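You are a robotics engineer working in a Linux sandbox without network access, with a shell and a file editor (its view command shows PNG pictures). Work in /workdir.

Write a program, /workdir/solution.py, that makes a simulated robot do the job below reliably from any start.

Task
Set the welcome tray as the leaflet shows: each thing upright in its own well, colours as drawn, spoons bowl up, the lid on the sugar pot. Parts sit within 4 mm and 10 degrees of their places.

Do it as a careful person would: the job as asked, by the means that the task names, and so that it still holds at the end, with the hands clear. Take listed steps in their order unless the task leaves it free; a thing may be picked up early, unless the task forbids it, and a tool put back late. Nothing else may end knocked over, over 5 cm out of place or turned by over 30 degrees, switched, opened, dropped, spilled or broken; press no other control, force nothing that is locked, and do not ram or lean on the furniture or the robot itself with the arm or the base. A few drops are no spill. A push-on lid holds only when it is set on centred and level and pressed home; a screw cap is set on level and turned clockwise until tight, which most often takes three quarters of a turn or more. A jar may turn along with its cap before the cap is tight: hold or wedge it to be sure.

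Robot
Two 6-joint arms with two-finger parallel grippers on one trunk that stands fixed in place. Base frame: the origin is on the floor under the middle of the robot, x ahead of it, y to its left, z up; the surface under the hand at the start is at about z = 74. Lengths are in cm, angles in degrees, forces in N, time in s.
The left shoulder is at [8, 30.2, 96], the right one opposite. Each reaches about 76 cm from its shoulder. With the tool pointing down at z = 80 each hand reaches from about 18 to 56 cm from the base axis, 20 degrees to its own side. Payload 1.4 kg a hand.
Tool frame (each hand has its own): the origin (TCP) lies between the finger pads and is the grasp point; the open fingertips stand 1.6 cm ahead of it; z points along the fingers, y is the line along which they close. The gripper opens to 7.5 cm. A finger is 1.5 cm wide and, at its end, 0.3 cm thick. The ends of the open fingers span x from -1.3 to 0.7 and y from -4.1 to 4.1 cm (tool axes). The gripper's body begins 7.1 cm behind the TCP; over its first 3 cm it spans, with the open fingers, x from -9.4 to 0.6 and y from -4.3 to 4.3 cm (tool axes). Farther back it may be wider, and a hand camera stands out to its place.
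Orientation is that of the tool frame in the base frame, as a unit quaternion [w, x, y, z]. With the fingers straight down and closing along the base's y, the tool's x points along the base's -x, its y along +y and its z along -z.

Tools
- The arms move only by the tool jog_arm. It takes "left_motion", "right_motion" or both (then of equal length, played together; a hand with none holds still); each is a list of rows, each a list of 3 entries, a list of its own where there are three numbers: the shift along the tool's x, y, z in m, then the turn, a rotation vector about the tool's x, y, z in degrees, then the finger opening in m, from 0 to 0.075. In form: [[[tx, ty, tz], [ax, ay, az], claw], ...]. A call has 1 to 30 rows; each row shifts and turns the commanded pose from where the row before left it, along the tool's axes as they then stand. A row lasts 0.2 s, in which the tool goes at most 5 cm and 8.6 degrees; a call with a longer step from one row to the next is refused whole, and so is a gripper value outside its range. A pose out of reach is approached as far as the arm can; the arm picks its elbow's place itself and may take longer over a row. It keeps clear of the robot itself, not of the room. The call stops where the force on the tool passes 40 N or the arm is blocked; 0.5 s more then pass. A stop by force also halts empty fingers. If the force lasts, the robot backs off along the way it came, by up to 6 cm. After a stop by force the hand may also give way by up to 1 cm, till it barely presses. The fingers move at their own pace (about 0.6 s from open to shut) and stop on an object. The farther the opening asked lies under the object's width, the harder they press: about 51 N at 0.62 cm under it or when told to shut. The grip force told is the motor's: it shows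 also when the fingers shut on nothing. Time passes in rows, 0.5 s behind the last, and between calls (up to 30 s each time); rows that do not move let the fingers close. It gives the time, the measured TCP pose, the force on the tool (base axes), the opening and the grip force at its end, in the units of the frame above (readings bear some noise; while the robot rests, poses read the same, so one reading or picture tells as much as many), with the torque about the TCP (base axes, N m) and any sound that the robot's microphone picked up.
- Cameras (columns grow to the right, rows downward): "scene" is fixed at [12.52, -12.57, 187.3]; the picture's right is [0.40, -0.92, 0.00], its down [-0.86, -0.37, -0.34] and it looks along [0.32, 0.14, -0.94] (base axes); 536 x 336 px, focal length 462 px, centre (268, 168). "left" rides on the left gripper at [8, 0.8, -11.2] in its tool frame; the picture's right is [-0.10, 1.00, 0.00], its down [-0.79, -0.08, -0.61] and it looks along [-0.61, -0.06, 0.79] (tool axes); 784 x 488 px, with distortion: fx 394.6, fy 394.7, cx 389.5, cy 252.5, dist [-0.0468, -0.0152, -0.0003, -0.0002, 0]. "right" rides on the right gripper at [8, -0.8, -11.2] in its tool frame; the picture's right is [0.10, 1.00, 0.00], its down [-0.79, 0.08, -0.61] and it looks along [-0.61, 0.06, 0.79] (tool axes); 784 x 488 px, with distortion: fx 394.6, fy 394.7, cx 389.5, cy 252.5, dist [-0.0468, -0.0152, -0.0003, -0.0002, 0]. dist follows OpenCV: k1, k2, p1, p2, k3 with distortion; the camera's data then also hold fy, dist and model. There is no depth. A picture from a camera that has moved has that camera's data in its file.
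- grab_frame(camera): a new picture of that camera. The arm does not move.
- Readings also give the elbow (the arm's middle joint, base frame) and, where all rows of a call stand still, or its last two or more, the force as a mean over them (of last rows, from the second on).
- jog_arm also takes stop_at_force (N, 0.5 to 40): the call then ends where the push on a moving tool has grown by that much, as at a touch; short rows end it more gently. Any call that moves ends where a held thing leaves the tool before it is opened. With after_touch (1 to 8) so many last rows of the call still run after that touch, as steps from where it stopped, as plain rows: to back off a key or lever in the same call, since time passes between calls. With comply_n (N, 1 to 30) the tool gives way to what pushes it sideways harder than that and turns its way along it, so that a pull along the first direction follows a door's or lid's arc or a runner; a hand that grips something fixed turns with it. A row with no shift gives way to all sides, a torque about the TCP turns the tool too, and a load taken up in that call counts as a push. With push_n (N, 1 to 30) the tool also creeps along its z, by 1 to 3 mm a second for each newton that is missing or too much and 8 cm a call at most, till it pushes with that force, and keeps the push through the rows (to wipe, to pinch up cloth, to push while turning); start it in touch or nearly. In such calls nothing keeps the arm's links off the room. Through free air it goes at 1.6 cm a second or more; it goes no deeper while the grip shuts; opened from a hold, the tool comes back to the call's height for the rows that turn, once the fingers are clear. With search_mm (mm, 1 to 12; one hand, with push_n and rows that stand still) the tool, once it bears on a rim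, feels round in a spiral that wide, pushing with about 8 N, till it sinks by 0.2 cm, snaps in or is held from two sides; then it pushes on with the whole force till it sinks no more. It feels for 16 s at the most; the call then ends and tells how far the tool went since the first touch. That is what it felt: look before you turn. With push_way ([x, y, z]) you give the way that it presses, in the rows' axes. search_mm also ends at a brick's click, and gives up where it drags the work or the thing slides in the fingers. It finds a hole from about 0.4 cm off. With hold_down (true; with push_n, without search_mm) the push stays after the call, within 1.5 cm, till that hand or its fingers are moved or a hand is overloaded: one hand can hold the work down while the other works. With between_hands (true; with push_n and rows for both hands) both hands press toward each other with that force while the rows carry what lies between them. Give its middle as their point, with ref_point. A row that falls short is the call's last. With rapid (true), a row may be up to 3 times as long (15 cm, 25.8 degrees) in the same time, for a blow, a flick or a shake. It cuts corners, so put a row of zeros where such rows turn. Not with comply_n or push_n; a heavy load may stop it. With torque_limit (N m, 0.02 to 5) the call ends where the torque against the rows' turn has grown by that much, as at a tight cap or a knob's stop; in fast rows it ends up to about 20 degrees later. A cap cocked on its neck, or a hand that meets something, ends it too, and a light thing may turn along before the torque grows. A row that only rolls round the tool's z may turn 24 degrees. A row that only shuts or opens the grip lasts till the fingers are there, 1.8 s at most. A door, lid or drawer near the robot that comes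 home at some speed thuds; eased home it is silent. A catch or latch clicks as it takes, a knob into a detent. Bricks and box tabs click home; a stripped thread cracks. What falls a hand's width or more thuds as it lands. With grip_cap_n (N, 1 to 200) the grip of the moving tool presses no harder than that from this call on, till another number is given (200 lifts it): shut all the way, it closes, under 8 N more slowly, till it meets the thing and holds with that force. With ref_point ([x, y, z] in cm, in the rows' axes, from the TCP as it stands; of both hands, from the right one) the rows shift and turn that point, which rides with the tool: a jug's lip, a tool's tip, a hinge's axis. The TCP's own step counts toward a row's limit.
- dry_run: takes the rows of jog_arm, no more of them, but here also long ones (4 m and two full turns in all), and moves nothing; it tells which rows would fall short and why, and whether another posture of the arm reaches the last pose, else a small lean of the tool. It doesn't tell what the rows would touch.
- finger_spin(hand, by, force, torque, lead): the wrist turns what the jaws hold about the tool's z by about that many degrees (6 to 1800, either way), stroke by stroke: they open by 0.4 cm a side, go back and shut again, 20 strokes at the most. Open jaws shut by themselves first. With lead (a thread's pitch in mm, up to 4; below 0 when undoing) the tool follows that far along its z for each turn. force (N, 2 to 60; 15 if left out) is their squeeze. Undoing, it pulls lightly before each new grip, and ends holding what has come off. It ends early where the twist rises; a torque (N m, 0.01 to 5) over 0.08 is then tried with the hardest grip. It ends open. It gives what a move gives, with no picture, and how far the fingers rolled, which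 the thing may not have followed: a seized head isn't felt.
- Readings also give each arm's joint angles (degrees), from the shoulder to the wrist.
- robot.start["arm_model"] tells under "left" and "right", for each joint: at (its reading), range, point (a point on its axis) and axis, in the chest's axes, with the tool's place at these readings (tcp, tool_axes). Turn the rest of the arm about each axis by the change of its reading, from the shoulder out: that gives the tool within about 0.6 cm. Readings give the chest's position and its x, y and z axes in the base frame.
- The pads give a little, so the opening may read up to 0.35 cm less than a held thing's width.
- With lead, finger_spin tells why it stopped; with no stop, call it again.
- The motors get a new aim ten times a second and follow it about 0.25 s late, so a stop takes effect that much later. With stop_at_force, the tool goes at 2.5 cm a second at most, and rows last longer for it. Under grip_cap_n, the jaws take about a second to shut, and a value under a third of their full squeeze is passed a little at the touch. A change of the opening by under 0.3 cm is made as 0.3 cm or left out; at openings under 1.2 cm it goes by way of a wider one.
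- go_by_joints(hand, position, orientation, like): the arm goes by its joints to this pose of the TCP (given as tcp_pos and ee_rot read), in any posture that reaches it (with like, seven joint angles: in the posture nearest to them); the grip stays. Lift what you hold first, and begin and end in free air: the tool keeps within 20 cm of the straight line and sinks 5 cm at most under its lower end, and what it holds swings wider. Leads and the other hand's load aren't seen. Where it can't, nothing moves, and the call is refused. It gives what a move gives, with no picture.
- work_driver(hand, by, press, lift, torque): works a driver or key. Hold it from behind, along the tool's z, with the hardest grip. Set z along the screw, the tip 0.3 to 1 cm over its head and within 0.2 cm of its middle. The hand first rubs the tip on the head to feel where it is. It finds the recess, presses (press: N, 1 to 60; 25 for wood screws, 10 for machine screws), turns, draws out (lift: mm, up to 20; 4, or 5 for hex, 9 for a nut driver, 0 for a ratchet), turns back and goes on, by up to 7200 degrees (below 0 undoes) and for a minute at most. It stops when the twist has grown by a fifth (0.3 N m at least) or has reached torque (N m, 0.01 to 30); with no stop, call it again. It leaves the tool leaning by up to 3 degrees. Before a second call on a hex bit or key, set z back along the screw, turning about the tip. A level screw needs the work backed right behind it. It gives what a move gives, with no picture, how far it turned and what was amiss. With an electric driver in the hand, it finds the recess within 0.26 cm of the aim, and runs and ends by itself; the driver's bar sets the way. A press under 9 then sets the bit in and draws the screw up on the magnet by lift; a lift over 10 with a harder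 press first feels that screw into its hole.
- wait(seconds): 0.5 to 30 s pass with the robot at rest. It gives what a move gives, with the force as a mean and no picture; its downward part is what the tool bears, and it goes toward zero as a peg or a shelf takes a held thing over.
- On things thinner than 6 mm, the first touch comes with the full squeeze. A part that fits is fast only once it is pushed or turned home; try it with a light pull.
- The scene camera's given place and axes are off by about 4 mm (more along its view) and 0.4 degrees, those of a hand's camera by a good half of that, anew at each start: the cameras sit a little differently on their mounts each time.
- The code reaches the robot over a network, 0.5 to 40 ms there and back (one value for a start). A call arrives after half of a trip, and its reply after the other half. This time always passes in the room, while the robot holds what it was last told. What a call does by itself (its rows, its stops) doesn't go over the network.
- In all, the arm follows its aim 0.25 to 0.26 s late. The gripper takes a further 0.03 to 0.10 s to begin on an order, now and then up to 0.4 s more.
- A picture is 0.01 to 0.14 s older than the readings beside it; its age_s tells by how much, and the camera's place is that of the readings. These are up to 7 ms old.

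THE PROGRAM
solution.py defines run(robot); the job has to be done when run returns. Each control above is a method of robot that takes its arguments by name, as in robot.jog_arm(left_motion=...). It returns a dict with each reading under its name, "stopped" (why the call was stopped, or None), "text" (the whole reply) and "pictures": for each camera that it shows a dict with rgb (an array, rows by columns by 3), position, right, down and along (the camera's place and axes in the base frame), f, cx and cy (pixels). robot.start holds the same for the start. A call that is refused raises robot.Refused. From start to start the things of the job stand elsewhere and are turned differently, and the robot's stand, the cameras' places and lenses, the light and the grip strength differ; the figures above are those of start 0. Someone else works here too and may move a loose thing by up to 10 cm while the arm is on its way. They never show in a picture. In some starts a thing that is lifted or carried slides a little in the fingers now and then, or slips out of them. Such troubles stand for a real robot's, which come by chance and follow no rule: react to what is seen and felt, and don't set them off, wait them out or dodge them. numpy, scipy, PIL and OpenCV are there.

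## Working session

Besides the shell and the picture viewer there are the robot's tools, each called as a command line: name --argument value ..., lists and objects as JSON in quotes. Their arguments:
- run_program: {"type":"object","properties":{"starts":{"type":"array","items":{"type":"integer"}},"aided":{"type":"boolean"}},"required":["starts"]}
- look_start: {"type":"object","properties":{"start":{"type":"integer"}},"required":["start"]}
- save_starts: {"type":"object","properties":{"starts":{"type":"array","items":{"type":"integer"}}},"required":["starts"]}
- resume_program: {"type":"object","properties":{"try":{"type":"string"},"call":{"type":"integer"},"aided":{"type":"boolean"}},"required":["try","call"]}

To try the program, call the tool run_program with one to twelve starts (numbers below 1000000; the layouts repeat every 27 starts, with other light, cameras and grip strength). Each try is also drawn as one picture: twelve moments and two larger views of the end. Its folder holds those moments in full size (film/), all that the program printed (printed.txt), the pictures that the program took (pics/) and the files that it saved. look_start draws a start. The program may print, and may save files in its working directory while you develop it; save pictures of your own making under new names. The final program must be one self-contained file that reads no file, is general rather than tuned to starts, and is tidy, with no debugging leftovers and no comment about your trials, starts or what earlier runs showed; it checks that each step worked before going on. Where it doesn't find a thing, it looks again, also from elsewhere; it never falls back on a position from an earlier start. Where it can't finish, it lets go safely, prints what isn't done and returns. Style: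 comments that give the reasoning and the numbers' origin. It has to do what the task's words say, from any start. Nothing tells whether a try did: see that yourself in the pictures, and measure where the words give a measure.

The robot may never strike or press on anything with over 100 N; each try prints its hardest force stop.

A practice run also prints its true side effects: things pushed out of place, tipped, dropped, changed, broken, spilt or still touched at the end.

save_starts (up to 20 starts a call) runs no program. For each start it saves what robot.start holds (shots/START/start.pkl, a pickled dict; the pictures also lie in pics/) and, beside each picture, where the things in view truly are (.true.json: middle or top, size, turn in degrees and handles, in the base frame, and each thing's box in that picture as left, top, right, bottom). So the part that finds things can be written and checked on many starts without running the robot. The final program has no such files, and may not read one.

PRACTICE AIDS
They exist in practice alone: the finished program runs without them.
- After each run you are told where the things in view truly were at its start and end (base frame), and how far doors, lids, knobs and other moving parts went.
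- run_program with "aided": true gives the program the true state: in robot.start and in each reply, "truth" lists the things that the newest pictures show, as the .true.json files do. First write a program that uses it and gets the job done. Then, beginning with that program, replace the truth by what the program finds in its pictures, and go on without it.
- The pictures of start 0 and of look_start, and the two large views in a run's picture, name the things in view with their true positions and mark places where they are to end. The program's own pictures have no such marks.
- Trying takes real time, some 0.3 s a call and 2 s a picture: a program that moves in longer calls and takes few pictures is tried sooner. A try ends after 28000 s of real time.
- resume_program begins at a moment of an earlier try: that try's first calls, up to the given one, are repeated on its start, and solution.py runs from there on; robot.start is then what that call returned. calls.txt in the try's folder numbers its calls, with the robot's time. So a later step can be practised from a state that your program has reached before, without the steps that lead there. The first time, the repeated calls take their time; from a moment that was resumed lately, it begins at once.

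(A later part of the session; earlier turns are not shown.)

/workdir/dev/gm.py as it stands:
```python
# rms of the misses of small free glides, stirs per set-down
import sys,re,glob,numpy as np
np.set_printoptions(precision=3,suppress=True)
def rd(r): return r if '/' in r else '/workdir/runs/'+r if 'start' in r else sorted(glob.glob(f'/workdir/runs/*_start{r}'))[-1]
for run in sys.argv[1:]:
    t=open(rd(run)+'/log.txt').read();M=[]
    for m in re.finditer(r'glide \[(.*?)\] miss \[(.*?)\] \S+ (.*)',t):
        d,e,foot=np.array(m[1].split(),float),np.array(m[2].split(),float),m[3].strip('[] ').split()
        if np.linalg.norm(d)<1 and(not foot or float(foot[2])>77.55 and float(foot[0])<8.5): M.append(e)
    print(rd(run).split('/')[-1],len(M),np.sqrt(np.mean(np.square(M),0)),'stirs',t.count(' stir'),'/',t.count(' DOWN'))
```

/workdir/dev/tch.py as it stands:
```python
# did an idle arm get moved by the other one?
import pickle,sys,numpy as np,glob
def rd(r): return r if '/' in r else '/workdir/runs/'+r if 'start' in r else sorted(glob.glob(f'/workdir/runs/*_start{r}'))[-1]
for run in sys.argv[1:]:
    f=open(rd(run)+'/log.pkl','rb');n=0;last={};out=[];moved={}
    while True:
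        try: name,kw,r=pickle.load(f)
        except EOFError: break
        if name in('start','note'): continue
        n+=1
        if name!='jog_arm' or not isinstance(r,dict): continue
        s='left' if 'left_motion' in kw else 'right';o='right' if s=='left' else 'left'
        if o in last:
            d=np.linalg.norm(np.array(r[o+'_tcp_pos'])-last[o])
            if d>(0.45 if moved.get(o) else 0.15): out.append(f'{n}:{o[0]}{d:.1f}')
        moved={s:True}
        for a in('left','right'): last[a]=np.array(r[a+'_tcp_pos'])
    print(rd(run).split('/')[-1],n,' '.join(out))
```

```bash
cd /workdir; cat src/60_job.py | sed -n 520,680p; cat src/55_plan.py
```

```text
            card.pose, card.seat = home, seat
            views, blockers = self.view_load(arm)
            seen = examine("card", home, views, blockers, 0.9)
            if seen.seat and seen.share > 0.6:
                arm.hold = inv(arm.tool) @ seen.pose
                return True
            gripping = arm.tool
            arm.shut(SQUEEZE)
            arm.gripped, card.seat = 0.2, None
            self.draw_out(arm, gripping)
        return False

    def release(self, arm, least):
        """Opens the fingers and takes them up off the thing."""
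        thing = arm.load
        thing.pose = arm.tool @ arm.hold
        arm.relax()
        arm.open(self.widest(arm.tool, thing, least))
        arm.load = None
        tool = arm.tool
        clear = headroom(tool, thing, 1.5)
        arm.glide(shift(*min(clear, 3) * way_up(tool)) @ tool)
        arm.rise(max(clear - 3, 0) + 2)

    def deliver(self, arm, plan, opening):
        """Sets the held thing down at the best place that takes it."""
        thing, failed = arm.load, set()
        for _ in range(10):
            try:
                self.park(arm.other)
                targets = [t for t in plan.targets(arm, opening, self.room()) if t[2] not in failed]
                for target, joints, place in targets[:30]:
                    seat = plan.seats.get(place)
                    depth = SEATS[seat][1] if seat else 0
                    if self.go(arm, arm.raised(joints, depth + 2), self.room()):
                        break
                else:
                    failed.update(t[2] for t in targets[:30])
                    continue
                try_to(self.call_witness, arm)
                if thing.name == "card" and seat:
                    arrived = self.slot_in(arm, seat, angle_between(target[:3, 2], Z))
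                else:
                    arrived = self.set_down(arm, target, depth)
            except Trouble as trouble:
                if not arm.gripped:
                    raise
                print(trouble)
                arm.rise(3)
                arrived = False
            if arrived:
                thing.seat = seat
                self.release(arm, opening)
                self.confirm(thing, self.look_on())
                self.park(arm.other)
                return
            if arrived is False:
                print(f"the {thing.name} does not go down there")
                failed.add(place)
        raise Trouble(f"no way to set the {thing.name} down")

    def recover(self):
        """Brings the hands up and empty; what they still hold is first lowered till it rests on something."""
        upper, lower = sorted(self.arms, key=lambda arm: (bool(arm.load), -arm.tool[2, 3]))
        for action, arm in ((self.withdraw, upper), (self.park, upper), (self.ground, lower), (self.withdraw, lower)):
            try_to(action, arm)

    def ground(self, arm):
        for _ in range(30 if arm.load and arm.gripped else 0):
            height = arm.tool[2, 3]
            arm.glide(shift(z=-1) @ arm.tool, touching=True)
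            if arm.tool[2, 3] > height - 0.3:
                break

    def withdraw(self, arm):
        if arm.load:
            arm.load.pose = arm.tool @ arm.hold
            self.lose(arm.load)
            arm.load = None
        if arm.opening == 0:
            arm.open(arm.width + 1.2)
        if arm.tool[2, 3] < 89:
            arm.rise(90 - arm.tool[2, 3])

    def advance(self, step, tried):
        """Makes one move toward a step; False if there is none to be made."""
        for plan in self.plans(step, tried):
            rows = self.first_move(plan)
            if rows:
                arm, grip = self.arms[rows[0]["arm"]], plan.grips[rows[0]["grip"]]
                try:
                    tool = self.approach(arm, plan.thing, plan.poses[rows[0]["pose"]], grip)
                finally:
                    tried.append(rows[0])
                tried.append(rows[1])
                self.pick(arm, plan.thing, tool, grip)
                self.deliver(arm, plan, grip["span"] + RELEASE)
                return True
        return False

    def fulfil(self, step):
        """Works on a step till it is done, for twelve moves at most."""
        tried, searches = [], 0
        for _ in range(12):
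            try:
                if self.last_seen is not None:
                    self.search()
                if self.placed(step):
                    return
                if not self.advance(step, tried):
                    print(f"{step}: nothing found that can be moved there")
                    if searches == 2:
                        return
                    searches += 1
                    # What seems out of reach may be mismeasured or mistaken.
                    for thing in [t for t in self.things if t.name == sort_of(step) and not t.seat]:
                        self.lose(thing)
                    self.search()
            except Trouble as trouble:
                print(f"{step}: {trouble}")
                self.recover()

    def work(self):
        self.locate_tray()
        self.survey()
        for _ in range(3):
            for step in STEPS:
                if step != "lid" or self.placed("pot"):
                    self.fulfil(step)
            views = self.watch(np.zeros(2), 17, 4)
            for thing in self.at_rest():
                self.confirm(thing, views)
            if not self.undone:
                return


def headroom(tool, thing, gap):
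    """How far the tool has to rise for its fingertips to clear a thing's top by a gap."""
    return apply(thing.pose, thing.kind.hull.corners)[:, 2].max() + gap - apply(tool, FINGER[0, 0] * Z)[2]


def try_to(action, *arguments):
    """Does something whose failure must not keep the rest from being done."""
    try:
        action(*arguments)
    except Trouble as trouble:
        print(trouble)


def run(robot):
    job = Job(robot)
    try_to(job.work)
    job.recover()
    for arm in job.arms:
        try_to(job.park, arm)
    print("Not done: " + ", ".join(job.undone) if job.undone else "The tray is set.")


# ------------------------------------------------------------------------------------ planning

# The tool's angle from a thing's axis; when it is positive, the camera's side is the lower one.
# Only -35 and 55 to 62 clear the table both while a thing lies and once it stands.
LEANS = (-150, -120, -90, -60, -35, -28, -15, 0, 12, 24, 36, 46, 55, 62, 75, 90, 120, 150)
GRIP = [("tool", float, (4, 4)), ("width", float), ("span", float), ("cost", float)]
PAD = np.array([-0.2, 0, 0.6])   # the middle of the part of the pads that grips
TAKE, RELEASE = 1.0, 0.6         # by how much the fingers have to open beyond a thing's width, at least
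CARD_PINCH = 9.8                 # the fingertips pinch the top 1.4 cm of the card, about this height
SLANT = 0.6                      # the sine of the steepest line along which the fingers may close


def grips(headings, width, heights, leans=LEANS, asides=(0,), depths=(PAD[2],), span=None, cost=0.0):
    """Tool poses in a thing's frame; of each list of places the first is the best.

    The pads hold the thing `width` apart, at the tool's z `depths`; on the way they pass its `span`.
    """
    return np.array([(shift(z=height) @ turn(Z, heading) @ shift(aside) @ turn(Y, 180 - lean) @ shift(-PAD[0], 0, -depth),
                      width, span or width, cost + 0.6 * i + 0.5 * abs(aside) + k)
                     for heading, lean, aside, (i, height), (k, depth)
                     in itertools.product(headings, leans, asides, enumerate(heights), enumerate(depths))], GRIP)


def carton_grips(depth, width, heights):
    return np.r_[grips([0], width, heights, depths=(0.6, 1.1)),
                 grips([90], depth, heights, asides=(0, width / 4, -width / 4))]


GRIPS = {
    **{name: carton_grips(2.2, 4.6, (4.6, 5.4, 3.4)) for name in KINDS if "tea" in name},
    "shortbread": carton_grips(1.6, 3.0, (5.6, 6.5, 4.0)),
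    "milk": np.r_[grips([0], 4.2, (4.9, 4.0)), grips([0], 2.85, [8.55], cost=3)],
    "card": grips([90, 270], 0.2, [CARD_PINCH + 0.3], leans=(-15, 0, 12), span=1.0),
    **{name: grips([0], 4.0, (3.3, 3.8, 2.5)) for name in KINDS if "jam" in name},
    "pot": grips([0], 5.2, (3.0, 3.4)),
    "lid": grips([0], 1.3, [2.3], depths=[1.05]),
    "spoon": grips([0, 180], 2.1, [9.0]),
    **{name: grips([0], 3.4, (2.7, 2.2, 1.7), depths=(0.6, 1.1), span=3.6) for name in KINDS if "capsule" in name},
    "cup": grips(np.arange(0, 360, 15), 5.7, (4.4, 3.4)),
}


def way_up(tools, up=Z):
    """The steepest direction in which the fingers can leave a thing."""
    closing = tools[..., :3, 1]
    return unit(up - closing * (closing @ up)[..., None])


@functools.lru_cache(maxsize=None)
def usable_grips(name, up):
    """Which grips the open hand can take from above, if `up` is that direction in the thing's frame."""
    kind, tools, up = KINDS[name], GRIPS[name]["tool"], unit(np.array(up))
    usable = (tools[:, :3, 2] @ up < -0.2) & (abs(tools[:, :3, 1] @ up) < SLANT)
    balls = hand_balls(GRIPS[name]["span"][usable] + TAKE)
    centres, way = apply(tools[usable], balls[..., :3]), way_up(tools[usable], up)
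    depth = np.full(centres.shape[:2], -np.inf)
    for height in (0, 0.7, 1.5, 2.5, 4, 6, 8):
        points = centres + height * way[:, None]
        near = np.linalg.norm(points - kind.middle, axis=-1) < kind.size + balls[..., 3] + 0.3
        for solid in kind.solids:
            depth[near] = np.maximum(depth[near], solid.depth(points[near]))
    usable[usable] = (depth + balls[..., 3]).max(1, initial=-1) < -0.15
    return usable


def equivalents(kind, poses):
    """The poses spun about the thing's own axis in all ways that look the same."""
    return (poses[..., None, :, :] @ turn(Z, np.linspace(0, 360, kind.symmetry or 24, endpoint=False))).reshape(-1, 4, 4)


def askew(seat, tilt, lean=0.0):
    """The pose that the card would have in line with fingers of that tilt, while it has that lean in its slot.

    The card is held by its faces, and with the tool upright the slots are often out of reach.
    So the tool tilts away from the robot, and the card stands askew between the fingers.
    """
    return SEATS[seat][0] @ turn(Y, -lean) @ shift(z=CARD_PINCH) @ turn(Y, lean - tilt) @ shift(z=-CARD_PINCH)


def swung(tool, angle):
    """The tool turned away from the robot about the wrist; a degree is 0.4 cm at the fingers and 0.6 at the card's foot."""
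    wrist = apply(tool, -(HAND + WRIST) * Z)
    return shift(*wrist) @ turn(Y, -angle) @ shift(*-wrist) @ tool


def on_free_spots(kind, attitudes, room):
    """The attitudes set down on the freest spots of the mat."""
    points = grid(*[np.arange(low + 2.5, high - 2.4, 1.0) for low, high in MAT], [85.0])
    walls = Obstacles([(*p[:6], 100) for p in room.prisms if p[6] > MAT_Z])
    merit = walls.distance(points) - 0.002 * abs(points[:, 1]) + 0.002 * points[:, 0]
    places = []
    for _ in range(20 if attitudes else 0):
        spot = points[merit.argmax()]
        merit[np.linalg.norm(points - spot, axis=1) < 6] = -np.inf
        poses = lowered(kind, shift(*spot) @ np.array(attitudes) @ shift(*-kind.middle))
        plans = apply(poses, kind.bumpers) * (1, 1, 0) + (0, 0, 85)
        places += list(poses[(walls.distance(plans).min(1) > 0.9) & inside(plans, MAT, -0.5).all(1)])
    return places


def headings(pose):
    """A pose's attitude, turned about the vertical in steps of 30 degrees."""
    return list(turn(Z, np.arange(0, 360, 30)) @ shift(*-pose[:3, 3]) @ pose)


def resting_places(thing, room):
    """Where a thing may wait for another grip: upright if it can stand, and lying if it lies."""
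    kind = thing.kind
    attitudes = headings(np.eye(4))[:12 // (kind.symmetry or 12) * kind.stands]
    if thing.pose[2, 2] < 0.7:
        attitudes += headings(levelled(kind, thing.pose)[0] if thing.pose[2, 2] > -0.7 else kind.rests[1])
    return on_free_spots(kind, attitudes, room)


def rate(arm, tools, openings, room, fussy, margin=1.0):
    """Joint angles and costs of tool poses; `fussy` weighs the lean, which spoils the camera's view.

    A pose needs 1.5 degrees to the joints' stops and 1.7 mm of room, times the `margin`.
    """
    joints = arm.solve(tools)
    slack = arm.slack(joints)
    i = np.nonzero(slack > 1.5 * margin)[0]
    slack[i] = np.minimum(slack[i], arm.slack(arm.solve(shift(z=3) @ tools[i])) + 2)
    i = np.nonzero(slack > 1.5 * margin)[0]
    cost = np.full(len(tools), np.inf)
    for part in np.array_split(i, 1 + len(i) // 3000):
        gap = np.minimum(room.clearance(tools[part], hand_balls(openings[part])), 1.5)
        lean = np.degrees(np.arctan2(-tools[part, 2, 0], -tools[part, 2, 2]))
        awkward = fussy[part] * (np.maximum(abs(lean - 10) - 15, 0) / 12) ** 2 + 8 * tools[part, 2, 1] ** 2
        cost[part] = np.where(gap > 0.17 * margin, 1.2 / np.maximum(gap, 0.1) - 0.8 + 12 / (slack[part] + 1) + awkward, np.inf)
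    return joints, cost


class Plan:
    """The cheapest chain of moves that brings a thing to one of its goals.

    A place is a set of equivalent poses: where the thing is, its goal, or a resting place.  The
    table lists which arm can hold it at which pose with which grip; a move joins two rows that
    share arm and grip.
    """
    START, GOAL = 0, 1
    MOVE = 10.0                   # the cost of one more move, against that of tight or awkward ones
    ROW = [("arm", int), ("pose", int), ("grip", int), ("joints", float, 6), ("cost", float)]

    def __init__(self, thing, goals, seat, arms, room, tried):
        """The `goals` are poses, in that `seat` if any; rows like those already `tried` cost more."""
        self.thing, self.arms, self.room, self.tried, self.grips = thing, arms, room, tried, GRIPS[thing.name]
        self.seats = {self.START: thing.seat, self.GOAL: seat}
        places = [[(thing.pose, 0.0)], [(pose, 0.0) for pose in goals]] + [[(pose, 0.0)] for pose in resting_places(thing, room)]
        for k, name in self.seats.items():
            if name and thing.name == "card":
                places[k] = [(askew(name, tilt), tilt / (1 + 4 * k)) for tilt in range(12 * k, 37, 1 + k)]
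        entries = [(same, k, price) for k, place in enumerate(places) for pose, price in place
                   for same in equivalents(thing.kind, pose)]
        self.poses, self.place, self.price = (np.array(column) for column in zip(*entries))
        self.fussy = np.where(self.place == self.GOAL, 1.0, 0.6)
        self.table = self.rows(self.place <= self.GOAL)
        self.searched = False
        self.solve()

    def rows(self, which):
        usable = np.zeros((len(self.poses), len(self.grips)), bool)
        for k in np.nonzero(which)[0]:
            usable[k] = usable_grips(self.thing.name, tuple((self.poses[k, 2, :3] * 25).round() + 0.0))
        pose, grip = np.nonzero(usable)
        tools = self.poses[pose] @ self.grips["tool"][grip]
        openings = self.grips["span"][grip] + np.where(self.place[pose] == self.GOAL, RELEASE, TAKE)
        tables = []
        for k, arm in enumerate(self.arms):
            joints, cost = rate(arm, tools, openings, self.room, self.fussy[pose])
            table = np.zeros(len(pose), self.ROW)
            table["arm"], table["pose"], table["grip"] = k, pose, grip
            table["joints"], table["cost"] = joints, cost + self.price[pose]
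            tables.append(table[np.isfinite(cost)])
        table = np.concatenate(tables)
        for row in self.tried:
            table["cost"][self.like(table, row)] += 6
        return table

    @staticmethod
    def like(table, row):
        return (table["arm"] == row["arm"]) & (abs(table["joints"] - row["joints"]).max(1, initial=0) < 8)

    def solve(self):
        """Finds the cost to go from each place; resting places count only if there's no easy direct move."""
        t = self.table
        place = self.place[t["pose"]]
        self.to_go = np.full(self.place.max() + 1, np.inf)
        self.to_go[self.GOAL] = 0
        for _ in range(5):
            self.arrive = np.where(place == self.START, np.inf, t["cost"] + self.to_go[place])
            finish = np.full((len(self.arms), len(self.grips)), np.inf)
            np.minimum.at(finish, (t["arm"], t["grip"]), self.arrive)
            self.leave = self.MOVE + t["cost"] + self.grips["cost"][t["grip"]] + finish[t["arm"], t["grip"]]
            np.minimum.at(self.to_go, place, self.leave)
        self.cost = self.to_go[self.START]
        if self.cost > 2 * self.MOVE + 2 and not self.searched:
            self.searched = True
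            self.table = np.r_[t, self.rows(self.place > self.GOAL)]
            self.solve()

    def first_move(self):
        """The table's rows for taking the thing and for setting it down."""
        t = self.table
        take = t[np.where(self.place[t["pose"]] == self.START, self.leave, np.inf).argmin()]
        return take, t[np.where((t["arm"] == take["arm"]) & (t["grip"] == take["grip"]), self.arrive, np.inf).argmin()]

    def forbid(self, row):
        """Strikes out a row that proved impossible, and all with nearly the same posture."""
        self.table = self.table[~self.like(self.table, row)]
        self.solve()

    def targets(self, arm, opening, room):
        """Where to set the thing down as it really lies in the hand: pose, joint angles and place, best first."""
        # Setting it down anywhere, or back where it was, or however it hangs, is better than letting it fall.
        anyhow = on_free_spots(self.thing.kind, headings(arm.tool @ arm.hold), room)
        poses, place = np.array([*self.poses, *anyhow]), np.r_[self.place, np.full(len(anyhow), -1)]
        price = np.r_[self.price + np.minimum(self.to_go, 100)[self.place] + 100 * (self.place == self.START), np.full(len(anyhow), 1000)]
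        tools = poses @ inv(arm.hold)
        joints, cost = rate(arm, tools, np.full(len(tools), opening), room, np.r_[self.fussy, np.zeros(len(anyhow))], 0.1)
        cost += price
        cost[(tools[:, 2, 2] > -0.1) | (abs(tools[:, 2, 1]) > SLANT)] = np.inf
        return [(poses[k], joints[k], place[k]) for k in np.argsort(cost)[:np.isfinite(cost).sum()]]
```

```bash
cd /workdir/dev; export OMP_NUM_THREADS=1; python sm.py -q 17 18 7 15; python tch.py 17 18 7 15; python gm.py 17 18 7 15
```

```text
## 034_start17 1596 END cpu 320
  84   RECONSIDERED teal capsule s0.59 c0.60 t84 h-13 -> s0.75 c0.62 t84 h170
121 green tea: L36w4.6 ~ red jam s0.51 c0.25 t90 h89 -> s0.75 c0.18 t90 h-90; >36 * True green tea c0.04 s0.84 d0.17 err[-0.1  0.08 0.01] tilt 0/0
228 shortbread 1: L24w3.0 ! the shortbread needs another grip; L24w3.0 >24spot R36w3.0 >36 * True shortbread 1 c0.55 s0.95 d0.07 err[-0.01 0.02 -0.05] tilt 1/0
378 milk: R46w4.2 ! the milk had to be looked at from elsewhere; R46w4.2 >46 True milk c-0.30 s0.80 d0.23 err[-0.06 -0.01 -0.02] tilt 0/0
435 card: R12w0.2 ! the right arm does not reach there; ~ red jam s0.73 c0.40 t90 h-91 -> s0.80 c0.45 t90 h91; S ['card'] ! nothing found that can be moved there; S ['card'] ! nothing found that can be moved there; S ['card'] ! nothing found that can be moved there;
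655 red jam: ! nothing found that can be moved there; S ['card'] L0w4.0 >0spot L-35w4.0 >55 True red jam c0.52 s0.75 d0.14 err[-0.08 0.07 0.05] tilt 1/0
829 purple jam: L36w4.0 >36 slid ! the left arm does not reach there; ! the purple jam does not go down there; >38spot ~ purple jam s0.48 c0.54 t180 h143 -> s0.69 c0.47 t3 h-26; L33w4.0 >36 ** True purple jam c0.33 s0.66 d0.15 err[-0.09 -0.01 0.06] tilt 2/0
1337 card: ! nothing found that can be moved there; S ['card'] ! nothing found that can be moved there; S ['card'] ! nothing found that can be moved there;
1466 card: ! nothing found that can be moved there; S ['card'] ! nothing found that can be moved there; S ['card'] ! nothing found that can be moved there; ! card, pot;
## 034_start18  857 END cpu 201
426 red jam: L24w4.0 >24 slid *! the left arm does not reach there; ! the red jam does not go down there; >26spot ~ red jam s0.58 c0.61 t180 h108 -> s0.61 c0.78 t0 h118; L24w4.0 >24 slid *! the left arm does not reach there; ! the red jam does not go down there; >26spot ~ red jam s0.72 c0.66 t180 h-8 -> s0.67 c0.81 t0 h95; L24w4.0 >24 slid *! the left arm does not reach there; ! the red jam does not go down there; >26spot ~ red jam s0.70 c0.65 t180 h-121 -> s0.70 c0.79 t0 h141; L24w4.0 >24 slid *! the left arm does not reach there; ! the red jam does not go down there; >25spot ~ red jam s0.66 c0.66 t180 h-107 -> s0.68 c0.81 t0 h144; L24w4.0 >24 slid *! the left arm does not reach there; ! the red jam does not go down there; >26spot ~ red jam s0.73 c0.65 t180 h84 -> s0.64 c0.80 t0 h77; L24w4.0 >24 slid *! the left arm does not reach there; ! the red jam does not go down there; >25spot ~ red jam s0.74 c0.65 t180 h-90 -> s0.75 c0.79 t0 h147; L24w4.0 >24 slid *! the left arm does not reach there; ! the red jam does not go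 down there; >25spot slid None >27spot L24w4.0 >24 slid **! the left arm does not reach there; ! the red jam does not go down there; >26spot ~ red jam s0.65 c0.64 t180 h-66 -> s0.62 c0.75 t0 h-142;  857 ABORT True c0.75 s0.62 d0.16 err[-0.22 0.01 0.01] tilt 0/0
## 034_start7 1289 END cpu 282
155 yellow tea: L36w2.2 >36 ** True yellow tea c0.62 s0.98 d0.11 err[-0.05 0.05 -0.02] tilt 0/0
323 card: R0w0.2 >18 False ! the card does not go down there; >0 False ! the card does not go down there; >7spot S ! nothing found that can be moved there; S ! nothing found that can be moved there; S ! nothing found that can be moved there; False c-0.80 s0.36 d0.37 
774 orange jam: L-0w4.0 >-0 slid ! the left arm does not reach there; ! the orange jam does not go down there; >2spot ~ orange jam s0.71 c0.71 t180 h171 -> s0.79 c0.69 t0 h-77; L0w4.0 >0 slid ! the left arm does not reach there; ! the orange jam does not go down there; >-1spot ~ orange jam s0.79 c0.68 t180 h46 -> s0.74 c0.63 t0 h156; L0w4.0 >0 True orange jam c0.29 s0.58 d0.02 err[-0.12 0.  0.05] tilt 0/0
912 purple jam: L24w4.0 >24 slid ! the left arm does not reach there; ! the purple jam does not go down there; >26spot ~ purple jam s0.75 c0.33 t180 h75 -> s0.60 c0.46 t0 h-1; L24w4.0 >24 * True purple jam c0.37 s0.64 d0.09 err[-0.05 0.11 0.03] tilt 0/0
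1073 spoon 1: R25w2.1 >24 None spoon 1 c-0.06 s0.59 d0.33 err[-0.03 0.36 -0.03] tilt 0/3
1144 gold capsule 1: L0w3.4 ~ gold capsule s0.40 c0.53 t84 h86 -> s0.70 c0.55 t84 h2; >-0 True gold capsule 1 c0.62 s0.99 d0.05 err[-0.13 0.11 0.02] tilt 1/0
1217 gold capsule 2: L-29w3.4 ~ gold capsule s0.52 c0.62 t84 h-3 -> s0.61 c0.60 t84 h-95; ! the gold capsule needs another grip; L49w3.4 ~ gold capsule s0.42 c0.34 t84 h-98 -> s0.60 c0.58 t84 h91; ! the gold capsule needs another grip; L-38w3.4 >46 True gold capsule 2 c0.69 s0.83 d0.08 err[-0.05 0.08 0. ] tilt 1/0
1272 teal capsule 2: r r ! nothing found that can be moved there; ~ teal capsule s0.55 c0.49 t84 h14 -> s0.68 c0.53 t84 h-168; S r r r ! nothing found that can be moved there; 1289 ABORT
## 034_start15 1208 END cpu 290
120 green tea: ! nothing found that can be moved there; S ! nothing found that can be moved there; S ! nothing found that can be moved there;
217 shortbread 2: L12w1.6 ~ orange jam s0.41 c0.61 t0 h-105 -> s0.88 c0.57 t180 h76; >12spot R24w1.6 >24 True shortbread 2 c0.33 s0.95 d0.04 err[-0.01 0.02 -0.01] tilt 1/0
393 red jam: L-0w4.0 >-0 *****False ! the red jam does not go down there; >-1spot L-0w4.0 ~ orange jam s0.74 c0.47 t180 h-126 -> s0.90 c0.51 t4 h142; >-0 True red jam c0.36 s0.68 d0.48 err[ 0.02 0.08 -0.01] tilt 0/0
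517 orange jam: L0w4.0 >-0 False ! the orange jam does not go down there; >-3spot L-0w4.0 >0 True orange jam c0.10 s0.60 d0.09 err[-0.11 0.05 0.01] tilt 1/0
648 purple jam: L8w4.0 >-0 ** True purple jam c0.36 s0.71 d0.28 err[-0.01 0.07 0.02] tilt 0/0
990 cup 1: R12w5.7 ! the cup is not where it was; S R12w5.7 >12 True cup 1 c0.48 s0.64 d0.12 err[-0.07 0.02 0.11] tilt 0/0
1125 green tea: ! nothing found that can be moved there; S ! nothing found that can be moved there; S ! nothing found that can be moved there;
1166 green tea: ! nothing found that can be moved there; S ! nothing found that can be moved there; S ! nothing found that can be moved there; ! green tea;
034_start17 1596 101:l0.6 773:l0.2
034_start18 857 
034_start7 1289 172:l0.6 265:l0.5 304:r0.2
034_start15 1208 
034_start17 110 [0.091 0.076 0.148] stirs 7 / 25
034_start18 78 [0.09 0.08 0.24] stirs 10 / 18
034_start7 96 [0.092 0.07  0.162] stirs 3 / 22
034_start15 129 [0.067 0.047 0.173] stirs 7 / 25
```

```bash
cd /workdir/runs; awk '$1>=426 && $1<=490' 034_start18/log.txt | cut -c1-220; cat /workdir/src/25_kinds.py
```

```text
 426 ===== red jam cpu 117
 430 PICK red jam left [-7.12 22.12 77.41] lean 24 w4.0 site [0.  0.  3.8] [-27.  35.  13.  18.   0.  -2.]
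 433   pic 97 left 447/0.93 d0.03,0.10
 433   confirm red jam True  c0.75 s0.69 d0.14  err[ 0.05 -0.03 -0.  ] tilt 0/0
 436   pic 98 left 310/0.91 d0.01,0.04
 436   confirm red jam True  c0.81 s0.67 d0.15  err[-0.08  0.04 -0.  ] tilt 0/0
 437    glide [-0.42  0.03 -0.76] miss [-0.2   0.07 -0.33] 0.4 
 438    glide [ 0.2  -0.07 -1.06] miss [ 0.08 -0.01  0.28] 0.3 
 439    glide [-0.08  0.01 -1.08] miss [0.06 0.   0.05] 0.3 
 440   shut (20.0,) 3.86 19.2
 441    glide [0. 0. 3.] miss [-0.28  0.16 -0.6 ] 0.8 [-7.47 22.28 77.59]
 445   witness dist 34 angle 98 slant 61 cpu 1.4
 445  PUT [-0.75 14.2  76.  ] 1.4 lean 24 [-32.  54. -23.  35.   0.  -2.]
 446   pic 99 right 217/0.78 d0.01,0.04
 447   pic 100 left 321/0.93 d0.05,0.05
 447   load  s0.81 w3.86 dh [-0.01  0.01 -0.03 -0.17  2.6  -0.05] foot [-0.96 14.27 79.34] err[-0.    0.05  0.04] tilt 3/0
 448    glide [ 0.01  0.02 -0.96] miss [-0.18  0.09 -0.54] 1.0 [-1.   14.32 77.85]
 449    glide [ 0.18 -0.09  0.04] miss [-0.1   0.07 -0.09] 0.4 [-0.88 14.28 77.81]
 450    glide [ 0.1  -0.07 -0.16] miss [-0.11 -0.01 -0.08] 0.0 [-0.86 14.19 77.57]
 451    glide [ 0.11  0.01 -0.67] miss [ 0.05 -0.11  0.26] 0.2 [-0.69 14.08 77.17]
 452    glide [-0.05  0.11 -0.5 ] miss [ 0.11 -0.04  0.5 ] 0.3 [-0.62 14.15 77.17]
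 453    stir 0.35 [-0.84 14.35 76.13]
 454    glide [ 0.06 -0.11 -0.5 ] miss [0.01 0.01 0.42] 0.3 [-0.75 14.21 76.05]
 455   pic 101 right 197/0.77 d0.00,0.02
 456   pic 102 left 268/0.91 d0.05,0.04
 456   load SLID s0.94 w3.86 dh [  0.03  -0.01  -0.1   -0.09 179.32  -0.23] foot [-0.8  14.21 80.51] err[-0.03  0.04  0.02] tilt 179/2
 457    glide [ 0.    0.   -1.31] miss [-0.03  0.03  1.29] 0.1 [-0.83 14.24 80.49]
 458   pic 103 right 197/0.77 d0.01,0.02
 459   pic 104 left 260/0.88 d0.04,0.04
 459   load  s0.94 w3.86 dh [ 0.03 -0.   -0.03 -0.08 -0.    0.03] foot [-0.81 14.22 80.5 ] err[-0.14  0.04 -0.  ] tilt 179/2
 459 PRINT the left arm does not reach there
 460 PRINT the red jam does not go down there
 466   witness dist 39 angle 108 slant 60 cpu 1.6
 466  PUT [-3.6 29.6 79.6] 0 lean 26 [-15.  36.  13.  16.  -7.  13.]
 467   pic 105 right 169/0.74 d0.09,0.12
 468   pic 106 left 278/0.84 d0.01,0.03
 468   load  s0.68 w3.86 dh [-0.06 -0.01  0.06  0.08 -1.94 -0.13] foot [-3.41 29.17 82.16] err[-0.07  0.06  0.07] tilt 178/2
 469    glide [-0.2   0.43 -1.55] miss [-0.08 -0.05 -0.11] 0.2 [-3.68 29.55 80.5 ]
 470    glide [ 0.08  0.05 -1.39] miss [ 0.04 -0.05  0.52] 0.2 [-3.57 29.55 79.62]
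 471    glide [-0.04  0.05 -0.5 ] miss [ 0.04 -0.06  0.5 ] 0.2 [-3.56 29.54 79.62]
 471  DOWN True [ 0.04 -0.05  0.02]
 474    glide [-0. -0.  3.] miss [ 0.11 -0.04  0.01] 0.5 
 476   pic 107 right 179/0.77 d0.02,0.05
 477   pic 108 left 323/0.84 d0.04,0.09
 477   RECONSIDERED red jam s0.58 c0.61 t180 h108 -> s0.61 c0.78 t0 h118
 477   confirm red jam True  c0.78 s0.61 d0.02  err[-0.1   0.09  0.02] tilt 0/0
 481 PICK red jam left [-3.55 29.56 77.42] lean 24 w4.0 site [0.  0.  3.8] [-17.  36.  11.  19.   2.  -4.]
 484   pic 109 left 208/0.80 d0.02,0.04
 484   confirm red jam True  c0.80 s0.84 d0.24  err[ 0.05  0.05 -0.16] tilt 3/0
 487   pic 110 left 168/0.77 d0.02,0.03
 487   confirm red jam True  c0.84 s0.67 d0.22  err[-0.1   0.08 -0.  ] tilt 0/0
 488    glide [-0.45  0.13 -0.83] miss [ 0.04  0.05 -0.15] 0.5 
 489    glide [-0.04 -0.05 -1.25] miss [ 0.05 -0.06  0.3 ] 0.1 
 490    glide [-0.05  0.06 -1.1 ] miss [ 0.06 -0.04  0.06] 0.3 


# --------------------------------------------------------------------------- the sorts of things

class Kind:
    """The shape and colours of one sort of thing.  Its origin is under its middle, x is its front."""

    def __init__(self, solids, marks=(), rests=(), symmetry=0, lines=()):
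        """`marks` are (colour, test of points) pairs, `rests` the ways to lie beside standing upright.

        `symmetry` is how often it looks the same in a full turn about its z; 0 stands for round.
        `lines` are thin plates whose outlines show on its surface.
        """
        self.solids, self.rests, self.symmetry = solids, [np.eye(4), *rests], symmetry
        self.hull = Solid(np.vstack([s.corners for s in solids]))
        self.height = self.hull.corners[:, 2].max()
        self.middle = np.array([0, 0, self.height / 2])
        self.stands = np.ptp(self.hull.corners[:, 0]) > 1          # a flatter thing falls over
        self.size = np.linalg.norm(self.hull.corners - self.middle, axis=1).max()
        self.outlined = [*solids, *lines]

        # Points on the surface, from a sequence that spreads any number of the first ones evenly.
        faces = np.vstack([s.corners[s.hull.simplices] for s in solids])
        owner = np.concatenate([np.full(len(s.hull.simplices), k) for k, s in enumerate(solids)])
        normals = np.vstack([s.hull.equations[:, :3] for s in solids])
        order = np.lexsort((np.arctan2(normals[:, 1], normals[:, 0]).round(2), normals[:, 2].round(1), owner))
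        faces, owner, normals = faces[order], owner[order], normals[order]
        sides = faces[:, 1:] - faces[:, :1]
        area = np.cumsum(np.linalg.norm(np.cross(sides[:, 0], sides[:, 1]), axis=1)) / 2
        draws = (0.5 + np.arange(SKIN)[:, None] * np.array([0.618034, 0.414214, 0.732051])) % 1
        k, uv = np.searchsorted(area, draws[:, 0] * area[-1]), draws[:, 1:]
        uv = np.where(uv.sum(1, keepdims=True) > 1, 1 - uv, uv)
        self.points = faces[k, 0] + (uv[..., None] * sides[k]).sum(1)
        self.areas = normals[k] * area[-1] / SKIN
        self.colours = np.array([COLOURS.index(s.colour) for s in solids])[owner[k]]
        for colour, test in marks:
            self.colours[test(*self.points.T)] = COLOURS.index(colour)
        self.bare = np.ones((len(SIGHTS), SKIN), bool)        # from which sides no other solid hides a point
        for (j, solid), (row, sight) in itertools.product(enumerate(solids * (len(solids) > 1)), zip(self.bare, SIGHTS)):
            row[owner[k] != j] &= ~solid.hides(np.eye(4), 100 * sight, self.points[owner[k] != j], 0.01)
        corners = self.hull.corners[self.hull.hull.vertices]
        self.bumpers = np.vstack([corners[::1 if len(corners) < 30 else 2], self.points[:120]])


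SKIN = 1200
SIGHTS = np.array([turn(Z, 137.5 * k)[:3, :3] @ (np.sqrt(1 - z * z), 0, z) for k, z in enumerate(np.linspace(-1, 1, 200))])
ON_FACE, ON_SIDE, ON_HEAD = turn(Y, 90), turn(X, 90), turn(X, 180)


def carton(depth, width, height, colour, dot_z, dot_radius):
    """The white dot on both faces tells the top from the bottom."""
    dot = ("white", lambda x, y, z: np.hypot(y, z - dot_z) < dot_radius)
    return Kind([block((-depth / 2, depth / 2), (-width / 2, width / 2), (0, height), colour)], [dot],
                [ON_FACE, ON_SIDE, ON_HEAD], 2)


def jar(colour):
    """The lid's lower edge tells the top from the bottom."""
    return Kind([lathe([(1.8, 0), (1.97, 0.2), (1.97, 3.3), (1.8, 3.5)], colour + " jam"),
                 lathe([(2.0, 3.5), (2.0, 4.3), (1.9, 4.4)], colour)], rests=[ON_FACE, ON_HEAD], lines=[rim(2.04, 3.5, colour)])


def capsule(colour):
    return Kind([lathe([(1.25, 0), (1.42, 0.17), (1.55, 2.88)], colour), lathe([(1.8, 2.88), (1.8, 3.0)], colour)],
                rests=[turn(Y, 84), ON_HEAD])


def rim(radius, height, colour):
    return lathe([(radius, height + 0.03), (radius, height + 0.04)], colour)


def oval(half_x, half_y, low, high, colour):
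    a, b = np.radians(grid(np.arange(0, 360, 30), np.arange(-90, 91, 22.5))).T
    return Solid(np.c_[half_x * np.cos(b) * np.cos(a), half_y * np.cos(b) * np.sin(a),
                       (low + high + (high - low) * np.sin(b)) / 2], colour)


def slab(corners, thickness, colour):
    """A plate with these (x, z) corners."""
    return Solid([(x, side * thickness / 2, z) for x, z in corners for side in (1, -1)], colour)


HANDLE = Kind([slab(corners, 0.55, "white") for corners in (
    [(2.85, 4.3), (2.85, 4.85), (4.4, 4.85), (4.4, 4.3)], [(4.4, 1.8), (4.4, 4.85), (4.95, 4.3), (4.95, 2.35)],
    [(2.85, 1.8), (2.85, 2.35), (4.4, 2.35), (4.4, 1.8)])])
KINDS = {
    **{colour + " tea": carton(2.2, 4.6, 6.4, colour, 4.95, 0.85) for colour in ("blue", "green", "yellow")},
    "shortbread": carton(1.6, 3.0, 7.6, "red", 6.35, 0.58),
    "milk": Kind([lathe([(1.9, 0), (2.1, 0.25), (2.1, 5.9), (1.8, 6.9), (1.3, 7.6)], "white"),
                  lathe([(1.42, 8.05), (1.42, 9.1), (1.35, 9.2)], "sky")], rests=[ON_FACE]),
    "card": Kind([block((-0.1, 0.1), (-4.5, 4.5), (0, 10.5), "paper")], rests=[ON_FACE], symmetry=1,
                 lines=[block((0.13 * side, 0.14 * side), (-4.1, 4.1), (0.4, 10.1), "paper") for side in (1, -1)]),
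    **{colour + " jam": jar(colour) for colour in ("red", "orange", "purple")},
    "pot": Kind([lathe([(2.4, 0), (2.6, 0.2), (2.6, 3.9), (2.5, 4.0)], "celadon")],
                [("sugar", lambda x, y, z: (z > 3.9) & (np.hypot(x, y) < 2.2))], [ON_FACE], lines=[rim(2.2, 4.0, "celadon")]),
    "lid": Kind([lathe([(2.05, 0), (2.05, 0.7)], "celadon"), lathe([(2.6, 0.7), (2.6, 1.0), (0.7, 1.45)], "celadon"),
                 lathe([(0.65, 1.45), (0.65, 2.55), (0.5, 2.7)], "celadon")], rests=[turn(Y, 140)]),
    "spoon": Kind([block((-0.1, 0.1), (-0.4, 0.4), (0, 7.6), "steel"), oval(0.25, 1.1, 7.3, 10.7, "steel")],
                  rests=[ON_FACE], symmetry=1),
    **{colour + " capsule": capsule(colour) for colour in ("gold", "teal")},
    "cup": Kind([lathe([(2.65, 0), (2.85, 0.25), (2.85, 5.7), (2.8, 5.8)], "white"), *HANDLE.solids],
                rests=[turn(X, 90) @ turn(Z, a) for a in (-35, 90, 215)] + [ON_HEAD], symmetry=1, lines=[rim(2.62, 5.8, "white")]),
}
```

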